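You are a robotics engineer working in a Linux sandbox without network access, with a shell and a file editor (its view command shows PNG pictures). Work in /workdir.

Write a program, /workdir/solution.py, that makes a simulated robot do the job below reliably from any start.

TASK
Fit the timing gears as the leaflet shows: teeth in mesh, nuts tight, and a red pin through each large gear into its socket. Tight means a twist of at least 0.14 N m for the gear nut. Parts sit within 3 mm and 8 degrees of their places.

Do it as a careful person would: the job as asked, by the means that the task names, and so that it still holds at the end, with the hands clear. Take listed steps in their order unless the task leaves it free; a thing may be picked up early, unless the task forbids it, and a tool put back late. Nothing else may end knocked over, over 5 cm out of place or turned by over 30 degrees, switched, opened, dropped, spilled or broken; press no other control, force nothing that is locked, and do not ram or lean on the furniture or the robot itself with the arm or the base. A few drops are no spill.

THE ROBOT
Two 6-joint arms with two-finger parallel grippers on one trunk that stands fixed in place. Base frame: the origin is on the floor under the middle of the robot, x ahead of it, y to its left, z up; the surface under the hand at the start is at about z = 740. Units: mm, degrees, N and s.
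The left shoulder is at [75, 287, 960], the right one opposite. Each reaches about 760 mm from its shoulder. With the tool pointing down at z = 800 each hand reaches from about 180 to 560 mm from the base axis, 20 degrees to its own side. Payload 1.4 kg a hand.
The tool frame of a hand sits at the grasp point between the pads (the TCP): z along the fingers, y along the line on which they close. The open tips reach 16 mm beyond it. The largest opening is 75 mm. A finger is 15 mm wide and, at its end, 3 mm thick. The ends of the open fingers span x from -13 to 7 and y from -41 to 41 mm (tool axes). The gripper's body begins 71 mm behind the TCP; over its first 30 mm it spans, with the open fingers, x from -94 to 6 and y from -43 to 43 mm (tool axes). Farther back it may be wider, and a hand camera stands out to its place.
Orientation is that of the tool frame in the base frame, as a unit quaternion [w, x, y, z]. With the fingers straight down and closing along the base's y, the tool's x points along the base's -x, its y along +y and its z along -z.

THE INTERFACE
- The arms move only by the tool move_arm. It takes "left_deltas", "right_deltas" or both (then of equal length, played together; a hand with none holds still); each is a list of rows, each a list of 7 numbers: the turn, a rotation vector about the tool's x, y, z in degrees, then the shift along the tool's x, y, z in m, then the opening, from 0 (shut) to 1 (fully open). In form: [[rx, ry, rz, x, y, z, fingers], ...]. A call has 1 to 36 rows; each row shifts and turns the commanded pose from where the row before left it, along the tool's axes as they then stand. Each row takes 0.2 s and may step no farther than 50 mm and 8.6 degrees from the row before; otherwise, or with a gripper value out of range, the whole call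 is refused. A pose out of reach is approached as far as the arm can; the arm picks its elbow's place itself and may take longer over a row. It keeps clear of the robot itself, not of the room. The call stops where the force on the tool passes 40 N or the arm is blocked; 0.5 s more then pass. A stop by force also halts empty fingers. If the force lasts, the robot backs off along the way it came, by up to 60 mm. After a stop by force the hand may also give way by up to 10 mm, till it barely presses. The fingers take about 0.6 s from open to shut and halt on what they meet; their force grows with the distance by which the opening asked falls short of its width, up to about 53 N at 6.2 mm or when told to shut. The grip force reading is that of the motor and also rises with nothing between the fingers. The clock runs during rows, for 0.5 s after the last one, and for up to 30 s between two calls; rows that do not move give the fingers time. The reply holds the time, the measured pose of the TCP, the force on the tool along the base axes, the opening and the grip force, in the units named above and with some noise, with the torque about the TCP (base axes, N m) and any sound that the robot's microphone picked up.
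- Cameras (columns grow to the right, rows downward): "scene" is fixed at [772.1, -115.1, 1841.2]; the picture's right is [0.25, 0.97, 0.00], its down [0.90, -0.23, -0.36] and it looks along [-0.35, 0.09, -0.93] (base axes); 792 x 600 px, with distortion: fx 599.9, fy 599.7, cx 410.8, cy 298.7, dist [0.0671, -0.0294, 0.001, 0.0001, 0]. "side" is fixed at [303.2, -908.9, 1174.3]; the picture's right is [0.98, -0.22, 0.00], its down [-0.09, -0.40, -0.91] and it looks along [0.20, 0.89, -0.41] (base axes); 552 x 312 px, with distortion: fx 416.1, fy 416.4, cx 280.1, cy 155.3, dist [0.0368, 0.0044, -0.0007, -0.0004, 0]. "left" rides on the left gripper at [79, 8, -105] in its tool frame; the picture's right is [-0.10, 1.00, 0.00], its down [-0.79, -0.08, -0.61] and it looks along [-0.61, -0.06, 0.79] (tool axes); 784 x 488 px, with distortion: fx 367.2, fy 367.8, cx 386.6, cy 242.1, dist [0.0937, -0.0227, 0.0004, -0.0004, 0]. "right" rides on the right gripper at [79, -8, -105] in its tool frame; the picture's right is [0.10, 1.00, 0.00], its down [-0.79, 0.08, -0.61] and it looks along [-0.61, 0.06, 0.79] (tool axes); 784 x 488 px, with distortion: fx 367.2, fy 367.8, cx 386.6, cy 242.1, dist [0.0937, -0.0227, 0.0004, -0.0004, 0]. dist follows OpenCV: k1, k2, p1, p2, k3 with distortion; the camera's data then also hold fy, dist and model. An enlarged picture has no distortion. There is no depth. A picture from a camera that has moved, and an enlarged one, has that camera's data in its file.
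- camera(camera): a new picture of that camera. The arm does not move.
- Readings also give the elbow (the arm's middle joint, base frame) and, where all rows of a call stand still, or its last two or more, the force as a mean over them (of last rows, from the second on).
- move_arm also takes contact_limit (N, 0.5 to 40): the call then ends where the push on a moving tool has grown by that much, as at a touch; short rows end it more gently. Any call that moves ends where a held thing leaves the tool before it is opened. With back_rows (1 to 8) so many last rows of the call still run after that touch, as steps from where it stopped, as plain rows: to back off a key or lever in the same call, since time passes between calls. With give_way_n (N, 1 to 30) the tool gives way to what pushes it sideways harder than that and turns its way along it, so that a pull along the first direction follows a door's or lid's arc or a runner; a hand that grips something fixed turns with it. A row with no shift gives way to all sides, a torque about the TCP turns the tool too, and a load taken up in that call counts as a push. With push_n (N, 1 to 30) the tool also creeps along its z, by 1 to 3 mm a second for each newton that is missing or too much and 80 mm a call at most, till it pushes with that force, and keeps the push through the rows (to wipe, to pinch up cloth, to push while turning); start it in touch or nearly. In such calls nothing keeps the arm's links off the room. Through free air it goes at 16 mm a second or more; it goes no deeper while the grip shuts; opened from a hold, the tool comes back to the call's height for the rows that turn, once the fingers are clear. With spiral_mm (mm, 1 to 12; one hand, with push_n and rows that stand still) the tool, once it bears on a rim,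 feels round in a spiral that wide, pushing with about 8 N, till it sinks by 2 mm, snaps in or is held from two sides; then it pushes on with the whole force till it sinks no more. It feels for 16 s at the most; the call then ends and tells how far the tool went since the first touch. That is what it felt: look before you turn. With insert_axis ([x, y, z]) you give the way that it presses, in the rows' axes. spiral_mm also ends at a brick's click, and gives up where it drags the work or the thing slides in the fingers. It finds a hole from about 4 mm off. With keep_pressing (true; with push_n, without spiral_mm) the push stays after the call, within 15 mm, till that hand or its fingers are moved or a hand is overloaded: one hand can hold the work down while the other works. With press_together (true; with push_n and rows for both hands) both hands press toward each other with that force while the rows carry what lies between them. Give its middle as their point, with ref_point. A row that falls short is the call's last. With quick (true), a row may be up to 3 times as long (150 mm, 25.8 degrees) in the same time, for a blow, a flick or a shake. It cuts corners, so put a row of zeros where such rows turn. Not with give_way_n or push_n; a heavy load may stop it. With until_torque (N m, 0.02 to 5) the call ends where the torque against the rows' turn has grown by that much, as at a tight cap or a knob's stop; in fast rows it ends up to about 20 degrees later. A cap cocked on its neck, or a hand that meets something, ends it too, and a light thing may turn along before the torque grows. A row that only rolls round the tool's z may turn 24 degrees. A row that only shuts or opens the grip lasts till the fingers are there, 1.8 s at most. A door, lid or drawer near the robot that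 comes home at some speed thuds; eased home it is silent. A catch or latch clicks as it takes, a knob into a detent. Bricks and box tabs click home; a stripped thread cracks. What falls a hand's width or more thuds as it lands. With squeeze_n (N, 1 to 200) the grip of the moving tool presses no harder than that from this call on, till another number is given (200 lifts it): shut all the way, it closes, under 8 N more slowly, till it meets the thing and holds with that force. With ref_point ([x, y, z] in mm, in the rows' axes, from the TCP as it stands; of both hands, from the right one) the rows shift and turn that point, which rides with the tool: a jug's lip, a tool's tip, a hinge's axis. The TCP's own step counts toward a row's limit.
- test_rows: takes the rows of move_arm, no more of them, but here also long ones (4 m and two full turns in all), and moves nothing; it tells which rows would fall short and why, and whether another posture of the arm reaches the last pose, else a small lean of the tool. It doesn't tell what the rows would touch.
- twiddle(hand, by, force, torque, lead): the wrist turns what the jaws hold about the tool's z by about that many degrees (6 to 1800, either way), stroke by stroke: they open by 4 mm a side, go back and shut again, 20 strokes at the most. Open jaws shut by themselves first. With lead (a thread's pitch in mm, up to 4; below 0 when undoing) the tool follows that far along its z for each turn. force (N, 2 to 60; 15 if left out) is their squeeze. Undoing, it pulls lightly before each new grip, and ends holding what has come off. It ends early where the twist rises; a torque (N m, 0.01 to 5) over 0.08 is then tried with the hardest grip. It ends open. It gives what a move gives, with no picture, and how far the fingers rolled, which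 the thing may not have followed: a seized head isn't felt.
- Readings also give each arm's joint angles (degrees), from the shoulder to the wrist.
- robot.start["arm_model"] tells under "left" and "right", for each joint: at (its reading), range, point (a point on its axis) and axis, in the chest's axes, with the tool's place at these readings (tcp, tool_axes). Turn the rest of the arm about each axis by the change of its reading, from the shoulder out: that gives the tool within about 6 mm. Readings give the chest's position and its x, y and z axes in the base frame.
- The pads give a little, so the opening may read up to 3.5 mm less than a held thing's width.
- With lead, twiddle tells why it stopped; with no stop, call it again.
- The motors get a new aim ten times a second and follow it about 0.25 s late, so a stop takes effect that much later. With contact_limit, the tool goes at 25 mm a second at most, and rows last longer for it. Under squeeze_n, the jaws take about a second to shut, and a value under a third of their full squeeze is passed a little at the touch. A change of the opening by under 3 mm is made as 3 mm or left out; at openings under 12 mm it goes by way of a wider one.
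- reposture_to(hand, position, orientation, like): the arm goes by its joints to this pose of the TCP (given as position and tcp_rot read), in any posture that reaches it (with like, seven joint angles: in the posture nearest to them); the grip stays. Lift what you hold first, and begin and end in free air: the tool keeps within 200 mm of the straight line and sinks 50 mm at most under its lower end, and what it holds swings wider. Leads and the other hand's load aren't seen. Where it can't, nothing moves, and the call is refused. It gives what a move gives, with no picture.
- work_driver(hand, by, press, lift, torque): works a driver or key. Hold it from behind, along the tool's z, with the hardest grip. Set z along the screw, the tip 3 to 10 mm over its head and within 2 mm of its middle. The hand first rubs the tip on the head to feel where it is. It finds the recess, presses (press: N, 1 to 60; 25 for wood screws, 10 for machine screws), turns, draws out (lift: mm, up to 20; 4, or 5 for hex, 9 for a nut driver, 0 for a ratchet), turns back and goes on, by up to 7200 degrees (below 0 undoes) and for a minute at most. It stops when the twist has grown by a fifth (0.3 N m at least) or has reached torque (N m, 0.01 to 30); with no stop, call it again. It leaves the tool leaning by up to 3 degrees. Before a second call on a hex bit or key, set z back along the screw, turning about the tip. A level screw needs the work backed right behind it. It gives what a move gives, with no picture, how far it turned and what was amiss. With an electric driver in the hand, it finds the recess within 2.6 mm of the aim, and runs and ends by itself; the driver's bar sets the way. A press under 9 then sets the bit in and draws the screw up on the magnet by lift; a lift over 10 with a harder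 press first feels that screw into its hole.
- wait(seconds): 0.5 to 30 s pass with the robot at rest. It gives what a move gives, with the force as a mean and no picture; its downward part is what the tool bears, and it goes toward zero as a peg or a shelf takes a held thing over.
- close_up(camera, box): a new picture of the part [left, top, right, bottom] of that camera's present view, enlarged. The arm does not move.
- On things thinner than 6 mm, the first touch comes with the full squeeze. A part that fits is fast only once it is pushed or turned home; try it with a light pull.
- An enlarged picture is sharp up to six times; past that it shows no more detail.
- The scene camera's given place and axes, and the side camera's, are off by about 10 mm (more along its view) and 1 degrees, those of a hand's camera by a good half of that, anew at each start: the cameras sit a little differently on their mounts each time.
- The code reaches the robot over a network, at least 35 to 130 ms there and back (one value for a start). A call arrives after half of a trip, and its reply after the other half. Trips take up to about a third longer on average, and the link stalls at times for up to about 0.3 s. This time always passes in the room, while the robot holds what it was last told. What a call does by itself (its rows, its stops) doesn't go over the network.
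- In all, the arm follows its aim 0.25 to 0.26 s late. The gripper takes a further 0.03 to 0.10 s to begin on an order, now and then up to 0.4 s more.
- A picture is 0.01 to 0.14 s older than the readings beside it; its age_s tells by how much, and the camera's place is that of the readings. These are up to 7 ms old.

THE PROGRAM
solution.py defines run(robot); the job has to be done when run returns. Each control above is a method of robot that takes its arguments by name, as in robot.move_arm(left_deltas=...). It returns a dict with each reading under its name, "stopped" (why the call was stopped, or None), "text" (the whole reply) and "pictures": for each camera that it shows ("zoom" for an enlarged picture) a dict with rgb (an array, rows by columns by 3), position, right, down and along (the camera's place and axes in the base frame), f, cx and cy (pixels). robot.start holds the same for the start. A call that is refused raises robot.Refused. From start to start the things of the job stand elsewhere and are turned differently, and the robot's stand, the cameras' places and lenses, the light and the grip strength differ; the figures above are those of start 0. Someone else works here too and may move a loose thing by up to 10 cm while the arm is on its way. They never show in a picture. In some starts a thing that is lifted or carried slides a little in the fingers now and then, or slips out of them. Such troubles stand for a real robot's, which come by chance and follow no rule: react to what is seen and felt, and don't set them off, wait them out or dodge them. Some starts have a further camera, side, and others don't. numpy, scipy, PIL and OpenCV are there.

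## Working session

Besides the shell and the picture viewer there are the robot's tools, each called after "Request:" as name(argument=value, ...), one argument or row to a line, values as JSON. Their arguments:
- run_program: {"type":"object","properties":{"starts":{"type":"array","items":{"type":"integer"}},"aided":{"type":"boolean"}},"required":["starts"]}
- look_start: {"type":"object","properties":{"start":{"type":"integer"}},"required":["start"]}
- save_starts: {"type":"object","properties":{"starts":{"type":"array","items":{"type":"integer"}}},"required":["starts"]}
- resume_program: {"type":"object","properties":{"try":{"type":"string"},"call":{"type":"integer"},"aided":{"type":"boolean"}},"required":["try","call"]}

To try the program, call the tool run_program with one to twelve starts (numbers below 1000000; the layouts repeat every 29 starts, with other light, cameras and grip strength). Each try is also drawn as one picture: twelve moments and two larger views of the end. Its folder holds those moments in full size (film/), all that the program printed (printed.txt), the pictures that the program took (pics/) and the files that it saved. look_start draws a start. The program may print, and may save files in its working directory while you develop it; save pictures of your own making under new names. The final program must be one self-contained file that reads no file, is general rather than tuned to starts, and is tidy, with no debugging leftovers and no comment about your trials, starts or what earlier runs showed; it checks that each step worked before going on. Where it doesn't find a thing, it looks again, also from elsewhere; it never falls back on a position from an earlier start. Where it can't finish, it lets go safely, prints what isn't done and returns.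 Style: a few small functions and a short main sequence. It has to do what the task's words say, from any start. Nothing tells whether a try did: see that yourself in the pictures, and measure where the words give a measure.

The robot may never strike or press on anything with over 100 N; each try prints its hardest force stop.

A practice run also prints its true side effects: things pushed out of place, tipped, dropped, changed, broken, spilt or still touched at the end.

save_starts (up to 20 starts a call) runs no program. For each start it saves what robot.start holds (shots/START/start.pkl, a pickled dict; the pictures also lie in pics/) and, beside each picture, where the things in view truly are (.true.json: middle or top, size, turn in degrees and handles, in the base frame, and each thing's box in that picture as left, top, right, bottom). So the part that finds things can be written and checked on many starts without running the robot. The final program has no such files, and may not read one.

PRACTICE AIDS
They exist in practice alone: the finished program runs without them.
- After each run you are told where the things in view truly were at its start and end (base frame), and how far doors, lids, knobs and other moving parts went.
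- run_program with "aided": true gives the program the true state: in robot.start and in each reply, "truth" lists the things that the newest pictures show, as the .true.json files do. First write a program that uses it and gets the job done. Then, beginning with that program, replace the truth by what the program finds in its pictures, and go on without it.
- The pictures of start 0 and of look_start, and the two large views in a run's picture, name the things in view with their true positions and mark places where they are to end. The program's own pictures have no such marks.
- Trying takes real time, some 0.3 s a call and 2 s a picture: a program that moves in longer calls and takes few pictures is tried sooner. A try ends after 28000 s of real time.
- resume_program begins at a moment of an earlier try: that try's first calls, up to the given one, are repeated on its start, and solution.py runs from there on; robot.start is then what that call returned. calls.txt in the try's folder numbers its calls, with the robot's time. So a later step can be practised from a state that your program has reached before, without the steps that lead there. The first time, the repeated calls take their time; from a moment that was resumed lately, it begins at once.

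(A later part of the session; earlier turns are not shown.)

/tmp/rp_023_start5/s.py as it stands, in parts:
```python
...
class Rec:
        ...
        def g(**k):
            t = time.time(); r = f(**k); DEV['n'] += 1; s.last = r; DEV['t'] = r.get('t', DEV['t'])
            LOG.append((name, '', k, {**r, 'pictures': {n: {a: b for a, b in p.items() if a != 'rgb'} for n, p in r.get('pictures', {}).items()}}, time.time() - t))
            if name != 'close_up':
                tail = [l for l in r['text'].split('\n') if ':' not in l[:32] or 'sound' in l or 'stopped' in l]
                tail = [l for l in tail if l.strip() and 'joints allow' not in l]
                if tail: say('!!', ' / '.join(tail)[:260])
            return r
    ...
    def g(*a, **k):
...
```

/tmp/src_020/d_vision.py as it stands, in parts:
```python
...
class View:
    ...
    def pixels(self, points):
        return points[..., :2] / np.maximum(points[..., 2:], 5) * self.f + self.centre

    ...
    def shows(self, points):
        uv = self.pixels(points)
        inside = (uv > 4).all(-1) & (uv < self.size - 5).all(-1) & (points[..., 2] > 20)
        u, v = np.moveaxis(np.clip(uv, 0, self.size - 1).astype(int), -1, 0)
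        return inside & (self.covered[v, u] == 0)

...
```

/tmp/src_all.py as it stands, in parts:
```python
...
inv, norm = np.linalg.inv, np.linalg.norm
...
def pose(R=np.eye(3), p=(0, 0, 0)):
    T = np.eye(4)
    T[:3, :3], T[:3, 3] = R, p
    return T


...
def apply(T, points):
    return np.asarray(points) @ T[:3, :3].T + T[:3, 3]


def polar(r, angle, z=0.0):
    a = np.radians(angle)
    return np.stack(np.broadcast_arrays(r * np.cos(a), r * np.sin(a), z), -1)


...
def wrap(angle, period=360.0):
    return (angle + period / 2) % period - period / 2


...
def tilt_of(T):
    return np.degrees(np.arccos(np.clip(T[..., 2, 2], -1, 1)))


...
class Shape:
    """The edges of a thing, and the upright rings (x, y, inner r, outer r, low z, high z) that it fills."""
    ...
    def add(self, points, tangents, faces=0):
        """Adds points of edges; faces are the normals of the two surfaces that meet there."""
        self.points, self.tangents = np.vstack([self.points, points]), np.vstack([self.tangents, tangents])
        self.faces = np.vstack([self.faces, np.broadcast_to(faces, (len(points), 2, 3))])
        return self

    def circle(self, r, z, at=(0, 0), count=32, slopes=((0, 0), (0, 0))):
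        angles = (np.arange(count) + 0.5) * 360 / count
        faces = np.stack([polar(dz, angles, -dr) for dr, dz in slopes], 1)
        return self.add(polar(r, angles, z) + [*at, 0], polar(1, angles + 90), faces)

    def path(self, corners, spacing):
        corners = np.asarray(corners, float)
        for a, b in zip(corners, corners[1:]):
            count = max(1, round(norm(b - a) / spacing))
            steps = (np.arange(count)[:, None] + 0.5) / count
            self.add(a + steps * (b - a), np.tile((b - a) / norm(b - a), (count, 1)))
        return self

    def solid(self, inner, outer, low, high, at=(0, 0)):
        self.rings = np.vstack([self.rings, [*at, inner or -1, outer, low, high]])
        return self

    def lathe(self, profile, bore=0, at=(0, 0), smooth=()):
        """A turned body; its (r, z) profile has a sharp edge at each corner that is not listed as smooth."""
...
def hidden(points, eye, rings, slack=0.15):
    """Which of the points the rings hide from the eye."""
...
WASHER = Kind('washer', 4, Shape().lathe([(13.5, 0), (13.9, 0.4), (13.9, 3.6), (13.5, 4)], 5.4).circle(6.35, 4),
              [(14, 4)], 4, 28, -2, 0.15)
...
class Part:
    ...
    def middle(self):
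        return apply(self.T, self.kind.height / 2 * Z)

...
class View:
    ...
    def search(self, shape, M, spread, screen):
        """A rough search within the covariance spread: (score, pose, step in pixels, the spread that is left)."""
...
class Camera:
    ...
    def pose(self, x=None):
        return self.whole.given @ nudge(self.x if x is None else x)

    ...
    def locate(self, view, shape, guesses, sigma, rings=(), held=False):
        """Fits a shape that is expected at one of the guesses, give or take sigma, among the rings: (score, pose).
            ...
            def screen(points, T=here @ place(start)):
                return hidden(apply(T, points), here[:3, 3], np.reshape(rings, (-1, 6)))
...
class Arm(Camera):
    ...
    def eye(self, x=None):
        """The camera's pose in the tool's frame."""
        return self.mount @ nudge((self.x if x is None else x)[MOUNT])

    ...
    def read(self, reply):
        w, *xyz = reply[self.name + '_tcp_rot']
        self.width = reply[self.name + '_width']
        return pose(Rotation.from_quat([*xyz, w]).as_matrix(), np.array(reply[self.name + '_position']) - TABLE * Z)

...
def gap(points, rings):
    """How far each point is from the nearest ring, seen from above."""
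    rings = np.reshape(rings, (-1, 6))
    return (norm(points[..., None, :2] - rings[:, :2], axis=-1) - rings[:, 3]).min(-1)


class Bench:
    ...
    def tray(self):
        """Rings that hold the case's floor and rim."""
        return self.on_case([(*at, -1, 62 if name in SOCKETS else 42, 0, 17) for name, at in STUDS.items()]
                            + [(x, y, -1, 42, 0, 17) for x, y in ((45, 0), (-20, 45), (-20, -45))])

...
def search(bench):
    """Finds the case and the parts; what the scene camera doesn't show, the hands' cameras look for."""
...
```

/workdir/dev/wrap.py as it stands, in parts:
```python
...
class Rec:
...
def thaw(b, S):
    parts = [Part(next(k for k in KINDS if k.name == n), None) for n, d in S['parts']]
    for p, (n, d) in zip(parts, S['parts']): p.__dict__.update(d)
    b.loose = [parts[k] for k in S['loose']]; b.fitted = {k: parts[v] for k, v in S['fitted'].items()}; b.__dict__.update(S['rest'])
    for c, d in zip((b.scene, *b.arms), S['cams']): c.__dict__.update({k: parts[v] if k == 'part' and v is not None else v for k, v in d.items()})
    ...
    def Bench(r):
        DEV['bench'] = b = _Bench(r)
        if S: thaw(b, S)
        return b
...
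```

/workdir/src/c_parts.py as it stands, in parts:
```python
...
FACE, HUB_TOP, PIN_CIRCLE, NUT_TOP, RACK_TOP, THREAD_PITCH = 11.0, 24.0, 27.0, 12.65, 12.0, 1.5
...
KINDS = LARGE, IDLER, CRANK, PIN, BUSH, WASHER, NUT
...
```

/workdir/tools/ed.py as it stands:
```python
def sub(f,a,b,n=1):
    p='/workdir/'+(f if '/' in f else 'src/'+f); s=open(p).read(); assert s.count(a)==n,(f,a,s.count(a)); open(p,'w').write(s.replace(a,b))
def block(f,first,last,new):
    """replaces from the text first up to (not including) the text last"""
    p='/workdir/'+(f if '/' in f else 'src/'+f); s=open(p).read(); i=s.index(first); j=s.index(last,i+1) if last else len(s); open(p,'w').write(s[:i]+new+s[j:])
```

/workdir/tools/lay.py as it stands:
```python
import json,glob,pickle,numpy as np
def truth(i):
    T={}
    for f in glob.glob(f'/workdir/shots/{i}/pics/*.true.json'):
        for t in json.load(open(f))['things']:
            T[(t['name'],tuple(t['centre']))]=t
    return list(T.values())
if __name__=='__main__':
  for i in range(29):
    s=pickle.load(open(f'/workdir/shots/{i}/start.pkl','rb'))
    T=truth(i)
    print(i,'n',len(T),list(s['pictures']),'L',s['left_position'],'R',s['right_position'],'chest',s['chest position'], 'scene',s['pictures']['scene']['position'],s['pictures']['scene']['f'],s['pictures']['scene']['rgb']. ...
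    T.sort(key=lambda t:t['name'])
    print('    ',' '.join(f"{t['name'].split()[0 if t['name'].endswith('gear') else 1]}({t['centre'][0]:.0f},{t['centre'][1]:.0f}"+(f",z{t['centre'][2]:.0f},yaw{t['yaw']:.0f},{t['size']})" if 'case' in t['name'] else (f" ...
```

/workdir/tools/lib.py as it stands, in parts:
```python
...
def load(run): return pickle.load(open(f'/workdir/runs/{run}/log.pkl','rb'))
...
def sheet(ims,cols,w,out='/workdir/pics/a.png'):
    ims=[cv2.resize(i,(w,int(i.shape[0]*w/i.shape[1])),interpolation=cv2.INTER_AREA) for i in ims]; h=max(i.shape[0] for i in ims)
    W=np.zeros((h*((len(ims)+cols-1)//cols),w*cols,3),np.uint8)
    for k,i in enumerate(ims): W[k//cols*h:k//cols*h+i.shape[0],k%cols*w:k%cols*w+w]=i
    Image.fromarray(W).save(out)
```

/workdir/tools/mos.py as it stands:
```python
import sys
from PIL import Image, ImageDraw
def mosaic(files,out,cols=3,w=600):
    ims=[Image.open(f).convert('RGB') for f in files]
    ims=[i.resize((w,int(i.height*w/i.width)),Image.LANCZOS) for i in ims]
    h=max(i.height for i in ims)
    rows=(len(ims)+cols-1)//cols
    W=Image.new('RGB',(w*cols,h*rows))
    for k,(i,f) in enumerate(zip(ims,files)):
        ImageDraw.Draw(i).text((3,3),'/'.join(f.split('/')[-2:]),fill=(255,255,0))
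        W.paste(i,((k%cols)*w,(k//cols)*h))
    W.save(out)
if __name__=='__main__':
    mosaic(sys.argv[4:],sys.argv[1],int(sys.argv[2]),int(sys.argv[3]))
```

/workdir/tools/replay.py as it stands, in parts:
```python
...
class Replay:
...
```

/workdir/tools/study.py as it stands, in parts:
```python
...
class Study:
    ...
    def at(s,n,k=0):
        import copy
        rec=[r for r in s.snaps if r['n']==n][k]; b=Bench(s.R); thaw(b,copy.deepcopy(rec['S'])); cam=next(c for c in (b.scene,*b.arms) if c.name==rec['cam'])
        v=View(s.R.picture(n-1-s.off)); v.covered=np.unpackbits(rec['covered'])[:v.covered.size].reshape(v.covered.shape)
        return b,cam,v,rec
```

View /workdir/pics/a.png

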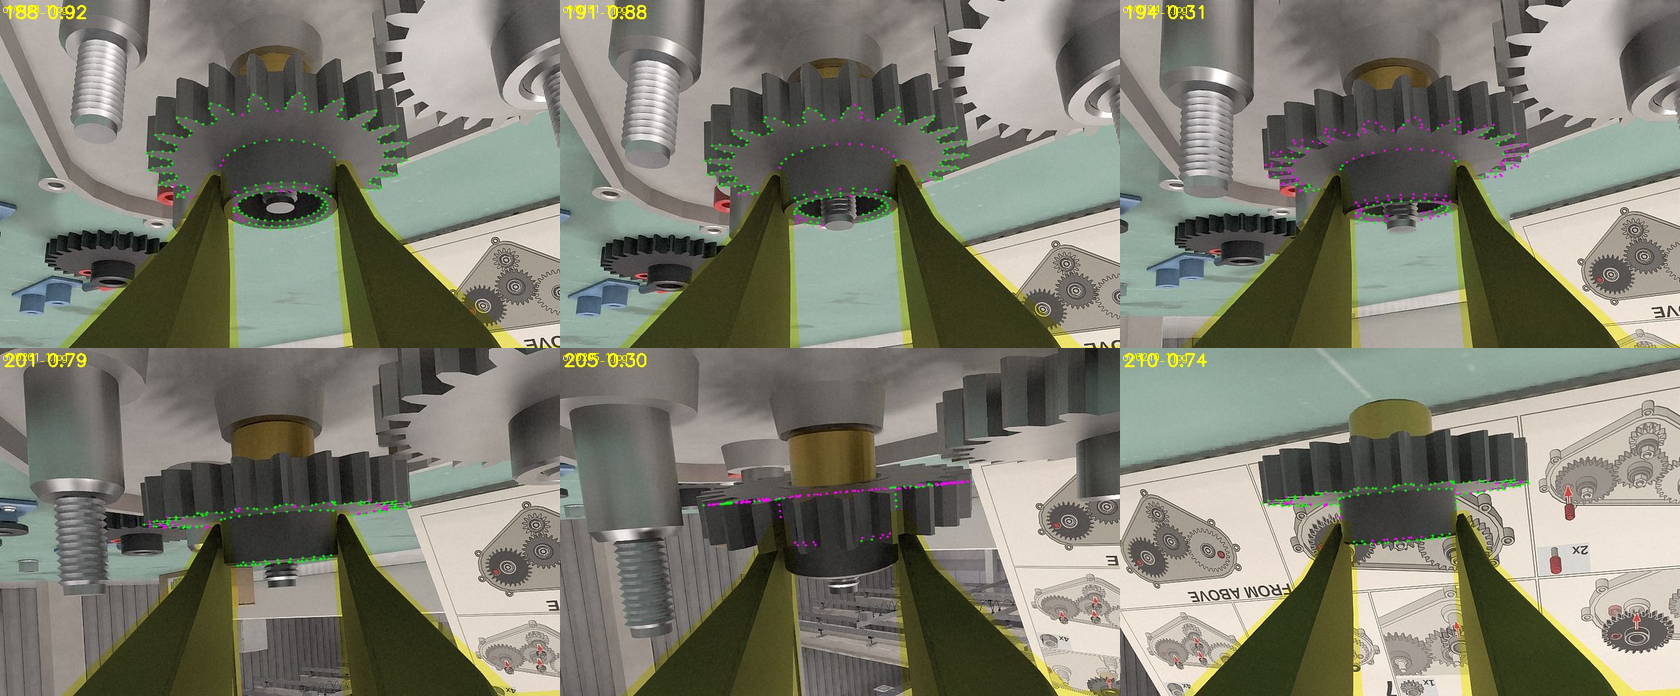

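```bash
cd /workdir; R=runs/023_start; for s in 1 4 6 8 18 20; do echo "-- $s"; grep -B3 -A1 "left the tool" ${R}$s/log.txt | cut -c1-150; done; grep -B6 -A3 "TROUBLE in" ${R}1/log.txt | cut -c1-150 | head -12; sed -n '/^\[540/,/^\[570/p' ${R}8/log.txt | grep -v "case " | cut -c1-150
```

```text
-- 1
[702 t1004]  stroke (10.36 True) (7.5, 0.3) z 46.4 tip [-0.49  3.55 13.29]
[703 t1004]  case right 0.84 innov [ 0.76 -1.1   0.61]
[704 t1004]  inspect right nut@(516.5 -2.7 46.5 y77.5 t0.3) 0.76 case:(-0.2 0.1 46.5 y77.7 t0.3)
[707 t1012]  !! stopped in row 17 (right hand): the held thing left the tool; the commanded pose is now the measured one
[709 t1014]  stroke (37.78 True) (2.5, 0.5) z 46.3 tip [ 5.6  17.53 15.15]
-- 4
[292 t311]   inspect left large gear@(424.8 88.9 0.1 y43.9 t0.0) 0.88
[294 t313]   inspect left large gear@(425.2 88.8 0.1 y44.0 t0.0) 0.84
[296 t316]   grasp_part width 29.2 off [ 0.43 -0.25  0.29  0.06  0.12  0.04]
[297 t318]   !! stopped in row 6 (left hand): the held thing left the tool; the commanded pose is now the measured one
[297 t318]   TROUBLE in check_grip the large gear is not in the grip
-- 6
[219 t250]   inspect left crank gear@(430.0 253.9 -0.2 y0.1 t0.1) 0.88
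[221 t252]   inspect left crank gear@(430.0 251.9 -0.3 y-0.1 t0.1) 0.85
[223 t255]   grasp_part width 28.8 off [ 1.19  0.7   1.53 -0.03  0.23  0.12]
[224 t257]   !! stopped in row 6 (left hand): the held thing left the tool; the commanded pose is now the measured one
[224 t257]   TROUBLE in check_grip the crank gear is not in the grip
-- 8
[514 t652]  stroke (6.54 True) (7.5, 0.3) z 46.6 tip [-1.26  0.42  4.22]
[515 t652]  case right 0.89 innov [ 0.25 -1.19 -0.2 ]
[516 t652]  inspect right nut@(506.3 -25.1 46.4 y20.9 t0.1) 0.79 case:(26.3 71.9 46.4 y20.5 t0.1)
[519 t665]  !! stopped in row 32 (right hand): the held thing left the tool; the commanded pose is now the measured one
[521 t667]  stroke (74.24 True) (2.5, 0.5) z 46.1 tip [-22.24  -6.08  -4.08]
-- 18
[88 t104]   inspect left large gear@(549.0 297.6 -0.2 y-7.6 t0.1) 0.92
[90 t106]   inspect left large gear@(548.6 298.6 -0.2 y-7.4 t0.1) 0.94
[92 t109]   grasp_part width 29.4 off [-0.27  0.07  1.07 -0.    0.04 -0.16]
[93 t111]   !! stopped in row 5 (left hand): the held thing left the tool; the commanded pose is now the measured one
[93 t111]   TROUBLE in check_grip the large gear is not in the grip
--
[239 t275]   inspect left large gear@(339.5 232.3 -0.3 y-134.6 t0.0) 0.92
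[241 t277]   inspect left large gear@(339.5 232.2 -0.3 y-134.5 t0.0) 0.89
[243 t280]   grasp_part width 29.2 off [0.63 0.31 1.27 0.07 0.13 0.11]
[244 t282]   !! stopped in row 6 (left hand): the held thing left the tool; the commanded pose is now the measured one
[244 t282]   TROUBLE in check_grip the large gear is not in the grip
--
[830 t1226]  stroke (15.98 True) (7.5, 0.3) z 46.6 tip [-2.66  1.08  3.91]
[831 t1226]  case left 0.80 innov [ 0.7   1.35 -0.43]
[832 t1226]  inspect left nut@(501.1 16.3 46.6 y6.6 t0.3) 0.70 case:(26.2 -71.9 46.6 y7.1 t0.3)
[835 t1235]  !! stopped in row 19 (left hand): the held thing left the tool; the commanded pose is now the measured one
[837 t1237]  stroke (42.51 True) (2.5, 0.5) z 46.4 tip [-21.25   9.73  -1.82]
-- 20
[212 t218]   inspect left idler gear@(458.4 319.6 -0.1 y11.7 t0.2) 0.87
[214 t220]   inspect left idler gear@(458.7 318.6 -0.2 y11.7 t0.3) 0.88
[216 t223]   grasp_part width 32.6 off [-0.85  0.16  0.28 -0.09  0.13  0.05]
[217 t224]   !! stopped in row 6 (left hand): the held thing left the tool; the commanded pose is now the measured one
[217 t224]   TROUBLE in check_grip the idler gear is not in the grip
[867 t1280]  > bring  nut 
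[867 t1280]   plan_move right pick (403.8 -452.6 20.8 y-13.2 t164.0) goal (461.1 -2.6 55.5 y99.8 t0.0) tool (458.3 -4.9 76.3 y39.8 t164.0) direct True
[869 t1284]   inspect right nut@(406.2 -461.0 -0.0 y47.7 t0.0) 0.87
[869 t1284]   plan_move right pick (402.7 -460.2 20.7 y-12.3 t164.0) goal (461.1 -2.6 55.5 y99.8 t0.0) tool (458.3 -4.9 76.3 y39.8 t164.0) direct True
[871 t1285]   inspect right nut@(405.8 -462.4 -0.1 y47.4 t0.0) 0.84
[873 t1287]   poor fit 0.00 (405.8 -462.4 -0.1 y47.4 t0.0)
[873 t1287]   TROUBLE in inspect the nut is not where it should be
[873 t1287]  FAILED the nut is not where it should be
[873 t1287]  > free_hands 
[875 t1293]  > search 
[875 t1293]   > survey 
[876 t1293]    inspect scene pin@(372.2 -314.1 0.0 y0.0 t0.0) 0.76
```

```bash
cd /workdir; R=runs/023_start; for s in 1 3 8 18; do grep "stroke .*True\|plan_strokes\|inspect .* nut@.*case\|=====" ${R}$s/log.txt | python3 -c "
import sys,re
prev=''
for l in sys.stdin:
    if 'plan_strokes' in l: print('\n$s',l.split('plan_strokes')[1].strip(),end=' ')
    elif 'stroke (' in l: m=re.search(r'stroke \((\S+) True\) \((\S+),',l); print('[%s t%.0f]'%('slow' if m[2]=='2.5' else 'fast',float(m[1])),end=' '); prev='s'
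    elif 'inspect' in l and prev=='s': m=re.search(r'case:\(\S+ \S+ (\S+) y(\S+)',l); print('z',m[1],'y%.0f'%(float(m[2])%60),end=' '); prev=''
"; done; echo; grep -c "stroke (" ${R}{1,3,8,18}/log.txt;  sed -n '/===== 12/,/===== 13/p' ${R}8/log.txt | grep -v "case " | tail -22 | cut -c1-150
```

```text
1 (left 30 34.44 -85.56) [fast t57] z 46.5 y32 [slow t8] z 46.5 y25 
1 (right 30 93.05 -26.95) [fast t10] z 46.5 y18 [slow t38] z 46.4 y13 [slow t1] z 46.4 y13 
1 (right 25 85.02 -34.98) [fast t118] z 46.4 y22 [slow t4] z 46.4 y18 
1 (right 15 96.55 -23.45) [fast t118] z 46.4 y34 [slow t4] z 46.4 y30 
3 (right 5 123.52 -56.48) [fast t38] z 46.8 y20 [slow t12] z 46.7 y10 
3 (right 0 117.34 -62.66) [fast t30] z 46.9 y20 [slow t3] z 46.8 y17 
3 (right 0 107.14 -72.86) [fast t30] z 47.1 y11 [slow t3] z 46.9 y9 
3 (right 0 121.07 -58.93) [fast t34] z 46.6 y20 [slow t3] z 46.6 y18 
8 (right 20 91.64 -28.36) [fast t7] z 46.4 y20 [slow t74] z 46.5 y10 [slow t3] z 46.3 y10 
8 (right 5 115.75 -64.25) [fast t26] z 46.6 y23 [slow t7] z 46.6 y18 
8 (right 5 106.34 -73.66) [fast t30] z 46.8 y10 [slow t3] z 46.8 y8 
8 (right 0 119.02 -60.98) [fast t32] z 46.6 y21 [fast t3] z 46.5 y18 [slow t3] z 46.6 y17 
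18 (left 0 72.44 -107.56) [fast t26] z 46.5 y43 [slow t4] z 46.6 y39 
18 (left 0 63.01 -116.99) [fast t42] z 46.5 y16 [slow t1] z 46.5 y15 
18 (left 20 27.25 -92.75) [fast t16] z 46.6 y7 [slow t43] z 46.4 y58 [slow t7] z 46.5 y54 
18 (left 0 59.60 -120.40) [fast t13] z 46.3 y42 [slow t4] z 46.3 y38 
runs/023_start1/log.txt:79
runs/023_start3/log.txt:56
runs/023_start8/log.txt:65
runs/023_start18/log.txt:63
[558 t706]   height_seen off [11.4   2.98] z 62.6 tilt [-1.13 -0.5 ] yaw -1.5
[559 t714]   press 1.5 n27 at (1.9 0.8 62.9 y58.8 t2.7) F [-0.6, -0.6, 3.5]
[560 t715]   press 0.0 n1 at (4.2 -0.3 62.8 y58.5 t3.3) F [-0.7, -0.7, 2.8]
[561 t715]   held 0.68 moved [ 1.18  0.17 -2.53 -0.12 -0.23  0.24]
[561 t715]   held 0.72 moved [ 1.64  0.14 -3.26 -0.23 -0.19  0.28]
[562 t715]   height_seen off [1.72 0.8 ] z 62.8 tilt [-3.26 -1.25] yaw -1.4
[564 t716]   held 0.64 moved [-0.5   0.15  1.42 -0.06  0.71 -0.04]
[564 t716]   held 0.71 moved [-1.28  0.29  2.72 -0.41  0.22 -0.13]
[565 t716]   height_seen off [ 0.59 -1.31] z 62.4 tilt [-0.93 -0.27] yaw -1.1
[570 t721]   press 0.0 n1 at (4.0 -1.7 62.4 y58.6 t2.3) F [-0.6, -1.4, 3.8]
[571 t721]   held 0.72 moved [ 0.9  -0.03 -2.05 -0.06 -0.71  0.11]
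[572 t721]   height_seen off [ 2.31 -1.09] z 62.7 tilt [-2.91 -0.64] yaw -1.4
[573 t728]   press 1.5 n27 at (3.8 1.0 61.6 y59.0 t1.9) F [1.5, 1.0, 0.4]
[574 t729]   press 0.0 n1 at (3.7 1.1 59.5 y58.9 t2.0) F [0.6, -1.3, 0.0]
[575 t729]   held 0.69 moved [ 1.01 -0.11 -0.73 -0.05  0.18  0.06]
[575 t729]   held 0.69 moved [ 1.32  0.05 -1.22 -0.06  0.23  0.09]
[576 t729]   height_seen off [3.28 0.53] z 58.8 tilt [-1.51 -0.99] yaw -1.1
[577 t731]  press 3.0 n1 at (4.0 0.9 56.2 y59.1 t2.1) F [0.4, 0.8, 4.0]
[577 t731]  > leave  right idler nut  2.50
[580 t734]   > sits  right nut@(484.5 -96.3 56.2 y59.5 t2.1)  2.50
[582 t734]    inspect right nut@(480.5 -96.9 55.7 y38.6 t0.3) 0.78 case:(-0.0 0.3 55.7 y38.2 t0.3)
[582 t734]  ===== 13 tighten_nut idler real 1332 cpu 37
```

```bash
cd /workdir; R=runs/023_start; grep -A40 "===== 12" ${R}8/log.txt | grep -v "case " | sed -n 7,26p | cut -c1-130; python3 tools/mos.py pics/a.png 4 440 ${R}8/ov/0{543_1,545_1,545_2,547_1,550_1,557_1,561_2,564_2}.jpg 2>&1 | tail -1
```

```text
[537 t687]   inspect right nut@(741.7 -449.1 -0.0 y2.1 t0.1) 0.85
[543 t693]   grasp_part width 18.2 off [-4.11 -0.87 -0.77  0.51 -0.06 -0.01]
[545 t694]   held 0.70 moved [3.23 0.11 2.27 0.09 2.5  0.1 ]
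[545 t694]   held 0.90 moved [-8.57  0.59 -0.81 -0.47 -1.58  1.25]
[547 t700]   held 0.76 moved [ 2.51  0.01  1.82  0.14  1.09 -0.21]
[548 t700]  > enter  right (480.6 -97.2 55.5 y60.4 t0.0) 62.00 0.80
[550 t701]   held 0.74 moved [ 0.23 -0.01  0.19  0.03  0.1  -0.06]
[551 t701]   height_seen off [8.6  4.89] z 70.7 tilt [-0.72 -0.29] yaw -0.7
[556 t706]   press 0.0 n1 at (9.1 1.4 70.8 y58.5 t4.6) F [-1.2, -0.3, 5.2]
[557 t706]   held 0.35 moved [-3.03 -0.07 -1.46  0.26  0.59 -0.53]
[557 t706]   held 0.77 moved [ 5.96 -0.35  6.61  0.99  3.07 -0.83]
[558 t706]   height_seen off [11.4   2.98] z 62.6 tilt [-1.13 -0.5 ] yaw -1.5
[559 t714]   press 1.5 n27 at (1.9 0.8 62.9 y58.8 t2.7) F [-0.6, -0.6, 3.5]
[560 t715]   press 0.0 n1 at (4.2 -0.3 62.8 y58.5 t3.3) F [-0.7, -0.7, 2.8]
[561 t715]   held 0.68 moved [ 1.18  0.17 -2.53 -0.12 -0.23  0.24]
[561 t715]   held 0.72 moved [ 1.64  0.14 -3.26 -0.23 -0.19  0.28]
[562 t715]   height_seen off [1.72 0.8 ] z 62.8 tilt [-3.26 -1.25] yaw -1.4
[564 t716]   held 0.64 moved [-0.5   0.15  1.42 -0.06  0.71 -0.04]
[564 t716]   held 0.71 moved [-1.28  0.29  2.72 -0.41  0.22 -0.13]
[565 t716]   height_seen off [ 0.59 -1.31] z 62.4 tilt [-0.93 -0.27] yaw -1.1
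FileNotFoundError: [Errno 2] No such file or directory: 'runs/023_start8/ov/0543_1.jpg'
```

```bash
cd /workdir; R=runs/023_start; python3 - <<'E'
import sys; sys.path.insert(0,'/workdir/tools')
from lib import *
fs=[f'/workdir/runs/023_start8/ov/0{n}.jpg' for n in '537_1 545_1 545_2 547_1 550_1 557_2 561_2 564_2'.split()]
sheet([np.array(Image.open(f))[60:430,190:600] for f in fs],4,430)
E
```

```text
(no output)
```

View /workdir/pics/a.png

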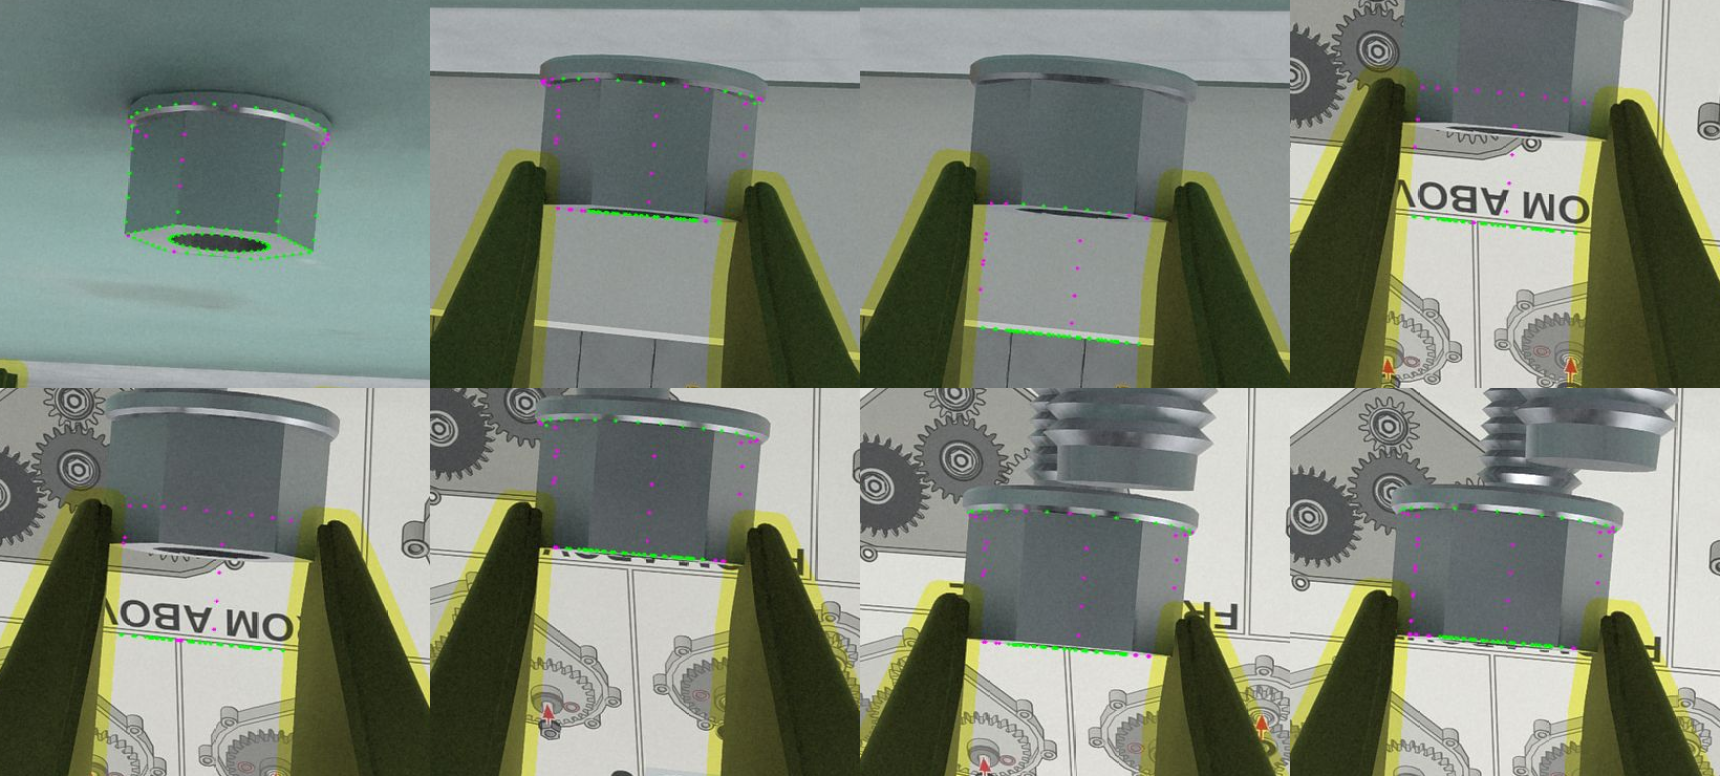

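```bash
cd /workdir; cat > /tmp/s1.py <<'E'
import sys; sys.path.insert(0,'/workdir/tools')
from lib import *
from replay import Replay
exec(open('/workdir/dev/wrap.py').read().split('def freeze')[1].join(['def freeze','']).split('_attempt = attempt')[0])
st,L=load('023_start8')
for k in range(535,543):
    name,_,kw,r,_=L[k]
    if name=='move_arm': print(k+1,len(kw['right_deltas']),(np.sum(kw['right_deltas'],0)[:6]*[1,1,1,1e3,1e3,1e3]).round(1),r['right_position'],r['right_wrist_force'],r['right_joint angles'])
R=Replay('023_start20'); b=Bench(R); thaw(b,pickle.load(open(f'/workdir/runs/023_start20/state_09.pkl','rb')))
for p in b.loose:
    if p.kind is WASHER: print(p.T.round(2),tilt_of(p.T),gap(p.middle(),b.tray()))
E
python3 /tmp/s1.py; grep "washer" runs/023_start20/log.txt | grep scene | tail -5 | cut -c1-120; grep "washer" runs/023_start18/log.txt | grep inspect | grep -v case: | grep " -1[34]" | cut -c1-120; grep -h grasp_part runs/023_start*/log.txt | python3 -c "
import sys,re,numpy as np
A=np.array([[float(x) for x in re.search(r'off \[(.*)\]',l)[1].split()] for l in sys.stdin]); print(len(A),A.mean(0).round(2),A.std(0).round(2),np.sort(np.linalg.norm(A[:,:3],axis=1))[-8:].round(1))"
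```

```text
536 4 [-0.5 -0.3 -0.5 41.9  2.5 32.7] [730.6, -448.0, 778.4] [0.1, -1.2, 0.6] [-9.4, 78.4, 0.0, 38.4, 10.7, 105.9, 11.9]
538 3 [ 0.2  0.1  0.5 15.6  2.6 11.5] [730.0, -445.2, 754.5] [-5.0, 1.1, 1.8] [-9.1, 81.6, 0.0, 36.8, 9.6, 106.1, 12.2]
539 1 [ 0.1  0.2 -0.4  0.  -1.3  0.5] [730.8, -445.3, 752.1] [-3.8, 0.8, 0.7] [-9.1, 83.1, 0.0, 34.0, 11.5, 106.2, 12.1]
540 1 [ 0.  -0.6  0.5 -8.5 -0.6 -2.4] [731.8, -447.6, 755.3] [-5.7, 0.9, 0.4] [-9.2, 83.2, 0.0, 33.4, 11.7, 106.2, 12.1]
541 1 [-0.   0.  -0.2 -0.   1.3 -0.2] [733.6, -445.9, 758.5] [0.4, -0.4, -0.1] [-9.1, 83.2, 0.0, 32.8, 12.0, 106.2, 12.2]
542 1 [ 0.  -0.  -0.   0.6 -0.5  0.5] [734.4, -446.6, 759.5] [-1.5, -0.8, -0.4] [-9.2, 83.4, 0.0, 32.2, 12.3, 106.2, 12.1]
543 4 [0. 0. 0. 0. 0. 0.] [734.4, -447.0, 759.6] [-0.9, 0.2, -0.6] [-9.2, 83.3, 0.0, 32.3, 12.3, 106.2, 12.1]
[[  0.73   0.     0.68 716.2 ]
 [  0.01   1.    -0.01  32.18]
 [ -0.68   0.02   0.73  -8.36]
 [  0.     0.     0.     1.  ]] 43.09056137965949 153.37878991919024
[20 t10]    inspect scene washer@(470.7 -373.8 12.3 y-0.0 t28.1) 0.79
[21 t10]    inspect scene washer@(470.2 -485.5 12.2 y0.0 t28.2) 0.80
[226 t232]    inspect scene washer@(469.1 -318.2 13.1 y0.0 t1.0) 0.72
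[227 t232]    inspect scene washer@(470.7 -373.8 12.3 y-0.0 t27.9) 0.80
[228 t232]    inspect scene washer@(470.2 -485.6 12.1 y0.0 t28.2) 0.81
[22 t9]    inspect scene washer@(459.1 -138.1 12.9 y-6.6 t30.6) 0.87
[106 t118]    inspect scene washer@(459.1 -138.1 12.8 y-6.8 t30.6) 0.85
[255 t290]    inspect scene washer@(459.1 -138.1 12.8 y-6.9 t30.6) 0.85
[429 t459]   inspect right washer@(459.8 -139.8 7.6 y-14.4 t30.8) 0.78
[431 t460]   inspect right washer@(460.4 -141.1 7.3 y-14.4 t30.8) 0.76
[433 t462]   inspect right washer@(460.3 -141.3 7.1 y-14.4 t30.7) 0.77
125 [ 0.21 -0.07  0.23  0.03  0.13  0.02] [0.8  0.66 0.71 0.21 0.19 0.18] [2.2 2.2 2.4 2.5 2.9 3.4 3.5 4.3]
```

```bash
cd /workdir; R=runs/023_start20; grep -n "washer\|poor\|survey" $R/log.txt | head -16 | cut -c1-140; python3 tools/mos.py pics/a.png 4 440 $R/ov/00{18,19,20,21,22,23,24,25}_1.jpg; cat tools/fin2.py | head -30
```

```text
4:[2 t10]   > survey 
14:[19 t10]    inspect scene washer@(469.1 -318.2 13.0 y0.0 t0.9) 0.72
15:[20 t10]    inspect scene washer@(470.7 -373.8 12.3 y-0.0 t28.1) 0.79
16:[21 t10]    inspect scene washer@(470.2 -485.5 12.2 y0.0 t28.2) 0.80
17:[22 t10]    poor fit 0.40 (469.5 -419.3 12.0 y0.0 t0.0)
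18:[22 t10]    TROUBLE in inspect the washer is not where it should be
19:[23 t10]    poor fit 0.31 (404.0 -607.7 0.0 y0.0 t0.0)
20:[23 t10]    TROUBLE in inspect the washer is not where it should be
21:[24 t10]    poor fit 0.31 (517.7 -304.5 0.0 y0.0 t0.0)
22:[24 t10]    TROUBLE in inspect the washer is not where it should be
23:[25 t10]    poor fit 0.32 (646.8 -171.6 0.0 y0.0 t0.0)
24:[25 t10]    TROUBLE in inspect the washer is not where it should be
25:[26 t10]    poor fit 0.29 (656.3 -420.2 0.0 y0.0 t0.0)
26:[26 t10]    TROUBLE in inspect the washer is not where it should be
31:[30 t10]   survey missing [('washer', 1)] clutter 492 places 99 shades [np.float64(1.92), np.float64(0.55)]
32:[35 t29]   poor fit 0.34 (331.0 120.0 0.0 y0.0 t0.0)
from lib import *
from scipy.optimize import least_squares
def quat(q): return Rotation.from_quat([*q[1:],q[0]]).as_matrix()
A0=dict(xa=5.5,xb=-6,ya=0,xc=-30,yc=0,te=2.5,xf=6.5,tf=6.5,zf=-6,xg=7,tg=15,za=16)
def fingers(a,w):
    S=Shape()
    for s in (1,-1):
        f=lambda x,t,z:(x,s*(w/2+t),z)
        for p,q,n in [(f(a['xc'],a['yc'],-8),f(a['xb']-1,a['ya'],15),12),(f(a['xb']+1,a['ya'],16),f(a['xa']-1,a['ya'],16),6),(f(a['xa'],0.4,a['za']),f(a['xa'],2,a['za']),3),(f(a['xa'],a['te'],15),f(a['xf'],a['tf'],a['zf']),12),(f(a['xf'],a['tf'],a['zf']),f(a['xg'],a['tg'],-26),12)]:
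            p,q=np.array(p),np.array(q); t=(np.arange(n)[:,None]+.5)/n
            S.add(p+t*(q-p),np.tile((q-p)/norm(q-p),(n,1)))
    return S
cams=[]
def mount(s,h): return inv(pose(quat(s[h+'_tcp_rot']),np.array(s[h+'_position'])-TABLE*Z))@View(s['pictures'][h]).given
s,L=load('006_start0')
cams.append([inv(mount(s,'left')),[(View(L[k][3]['pictures']['zoom']),L[k-1][3]['left_width']) for k in (76,78,80,82)],'left'])
for i in range(29):
    s=pickle.load(open(f'/workdir/shots/{i}/start.pkl','rb'))
    for h in('left','right'):
        v=View(undist(s['pictures'][h])); cams.append([inv(mount(s,h)),[(v,75.)],h])
print({h:np.mean([np.r_[inv(c[0])[:3,3],Rotation.from_matrix(inv(c[0])[:3,:3]).as_euler('ZYX',degrees=True)] for c in cams if c[2]==h],0) for h in('left','right')})
A=dict(A0); keys=list(A)
for c in cams:
    M=c[0]; G=slope(lambda x:nudge(x)@M,np.zeros(6)); c.append(G@np.diag([3.5**2]*3+[.45**2]*3)@G.T)
    sc,F,_=c[1][0][0].fit(fingers(A,75),M,c[3]); c+= [F,sc]
print(np.round([c[5] for c in cams],2))
cams=[c for k,c in enumerate(cams) if c[5]>0.4 or k==0]
for reach in [8,8,6,6,4,4,3,3,2,2,2,2]:
    H=np.eye(len(keys))/4; g=np.zeros(len(keys)); st=[]
    for ci,c in enumerate(cams):
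```

View /workdir/pics/a.png

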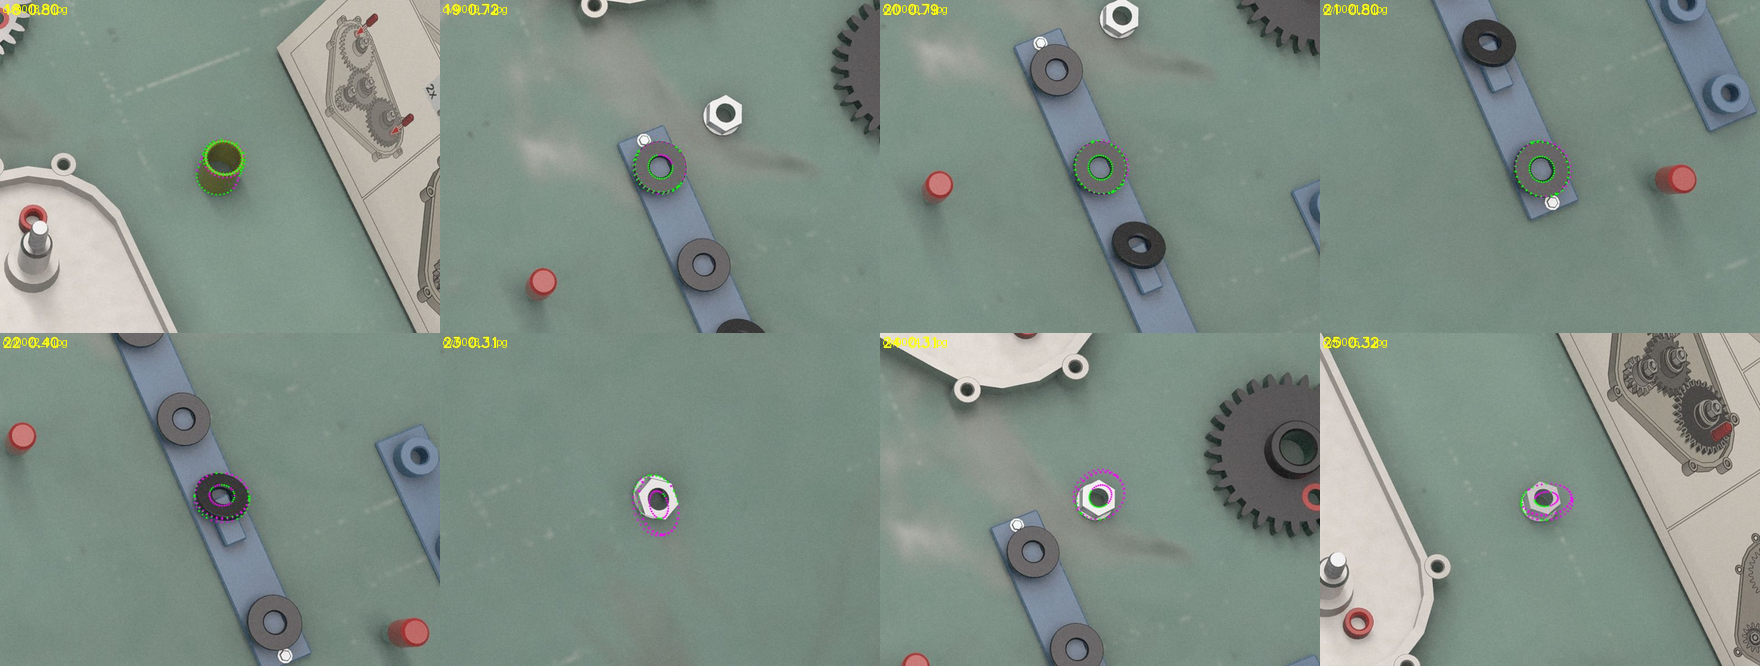

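```bash
cd /workdir; cat > tools/snaps.py <<'E'
# replay a run through its own program, keeping what each locate call had
import sys,os,shutil
sys.path.insert(0,'/workdir/tools')
from replay import *
for run in sys.argv[1:]:
    src=open(f'/workdir/runs/{run}/solution.py').read()+open('/workdir/dev/snap.py').read()
    d='/tmp/rp_'+run; shutil.rmtree(d,ignore_errors=True); os.makedirs(d); open(d+'/s.py','w').write(src)
    G={'__name__':'sol'}; exec(compile(src,d+'/s.py','exec'),G); os.chdir(d); R=Replay(run)
    try: G['run'](R)
    except End as e: print('END',e)
E
(python3 tools/snaps.py 023_start{1,8,20,2} > /dev/null &  python3 tools/snaps.py 023_start{3,18,6,5} >/dev/null; wait); ls -la /tmp/rp_023*/snap.pkl | awk '{print $5,$9}'; df -h /workdir /tmp | tail -2; du -sh runs
```

```text
42924344 /tmp/rp_023_start1/snap.pkl
44282091 /tmp/rp_023_start18/snap.pkl
49464121 /tmp/rp_023_start2/snap.pkl
32725007 /tmp/rp_023_start20/snap.pkl
43329343 /tmp/rp_023_start3/snap.pkl
12507351 /tmp/rp_023_start5/snap.pkl
79526024 /tmp/rp_023_start6/snap.pkl
11468500 /tmp/rp_023_start7/snap.pkl
40928865 /tmp/rp_023_start8/snap.pkl
/dev/vda        252G  6.2G   76G   8% /
/dev/vda        252G  6.2G   76G   8% /
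3.8G	runs
```

```bash
cd /workdir; cp -r src src_023; cat > tools/refit.py <<'E'
# refit.py KIND RUNS...: the old score and pose against those of the present source
from study import *
kind=next(k for k in KINDS if k.name==sys.argv[1]); out=[]
for run in sys.argv[2:]:
    S=Study(run); seen=set()
    for r in S.snaps:
        if r['name']!=kind.name or r['n'] in seen or r['S'] is None or r['out'][0]<0.4: continue
        seen.add(r['n']); b,cam,v,rec=S.at(r['n'])
        s,T=cam.locate(v,kind.shape,rec['guesses'],rec['sigma'],rec['rings'],rec['held'])
        c=kind.height/2*Z; g=rec['guesses'][0]; ray=apply(g,c)-(cam.eye() if rec['held'] else cam.pose())[:3,3]; ray/=norm(ray)
        out.append(('held' if rec['held'] else 'scene' if cam.name=='scene' else 'case' if g[2,3]>15 else 'table',rec['out'][0],s,(apply(rec['out'][1],c)-apply(g,c))@ray,(apply(T,c)-apply(g,c))@ray,run[9:],r['n']))
for w in 'held','scene','table','case':
    A=np.array([o[1:5] for o in out if o[0]==w])
    if len(A): print(w,len(A),'old score',np.percentile(A[:,0],[2,10,50]),'new',np.percentile(A[:,1],[2,10,50]),'along ray old %.2f±%.2f new %.2f±%.2f'%(A[:,2].mean(),A[:,2].std(),A[:,3].mean(),A[:,3].std()),[(*o[5:],round(float(o[2]),2)) for o in out if o[0]==w and o[2]<0.55][:8])
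E
python3 - <<'E'
import sys; sys.path.insert(0,'/workdir/tools')
from ed import *
block('c_parts.py',"    shape = Shape().circle(10.25, 1.1)","\n\nclass Kind",'''    shape = Shape().lathe([(10.25, 0), (10.25, 1.1)]).circle(5.18, NUT_TOP).solid(5, 8.5, 0, NUT_TOP)
    corners = polar(9.815, np.arange(7) * 60, NUT_TOP)
    for corner in corners[:6]:
        shape.path([corner - 10 * Z, corner], 1.25)
    return shape.path(corners, 1.5)
''')
block('d_vision.py',"        keep = self.shows(apply(M, points))","        along = ",'''        keep = np.flatnonzero(self.shows(apply(M, points)))
        keep = keep[~hidden(points[keep], eye, shape.rings) & ~screen(points[keep])]
        cells = np.round(self.pixels(apply(M, points[keep])) * norm(eye) / self.f / 0.8)
        keep = keep[np.sort(np.unique(cells, axis=0, return_index=True)[1])]  # where points crowd, one counts
        seen = apply(M, points[keep])
''')
E
cd tools; python3 refit.py nut 023_start{1,8,3,18} & python3 refit.py washer 023_start{1,8,3,18,20} > /tmp/w.txt; wait; cat /tmp/w.txt
```

```text
held 61 old score [0.53 0.6  0.71] new [0.29 0.45 0.69] along ray old -0.06±0.61 new -0.32±0.55 [('8', 545, 0.45), ('8', 547, 0.19), ('8', 550, 0.45), ('8', 557, 0.44), ('8', 561, 0.27), ('8', 564, 0.41), ('8', 571, 0.38), ('8', 575, 0.37)]
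scene 25 old score [0.73 0.76 0.82] new [0.7  0.71 0.74] along ray old -0.08±0.09 new -0.08±0.08 []
table 50 old score [0.65 0.77 0.86] new [0.53 0.71 0.79] along ray old 0.16±0.87 new 0.17±0.88 [('3', 516, 0.53), ('3', 518, 0.49)]
case 145 old score [0.51 0.57 0.67] new [0.53 0.57 0.66] along ray old -0.04±0.22 new -0.16±0.24 [('8', 610, 0.52), ('8', 627, 0.55), ('8', 804, 0.54), ('8', 807, 0.51), ('3', 427, 0.54), ('3', 642, 0.54), ('3', 783, 0.46)]
held 59 old score [0.64 0.67 0.74] new [0.61 0.66 0.74] along ray old 0.02±0.37 new 0.08±0.36 []
scene 31 old score [0.59 0.72 0.81] new [0.58 0.73 0.8 ] along ray old -0.22±0.49 new 0.07±0.31 [('20', 243, 0.44)]
table 64 old score [0.52 0.65 0.78] new [0.3  0.63 0.77] along ray old 0.50±1.10 new 0.49±1.10 [('20', 74, 0.41), ('20', 298, 0.52), ('20', 299, 0.4), ('20', 300, 0.47), ('20', 301, 0.26), ('20', 325, 0.17)]
case 19 old score [0.52 0.57 0.64] new [0.49 0.55 0.62] along ray old -0.02±0.34 new -0.06±0.34 [('1', 389, 0.53), ('3', 375, 0.48)]
```

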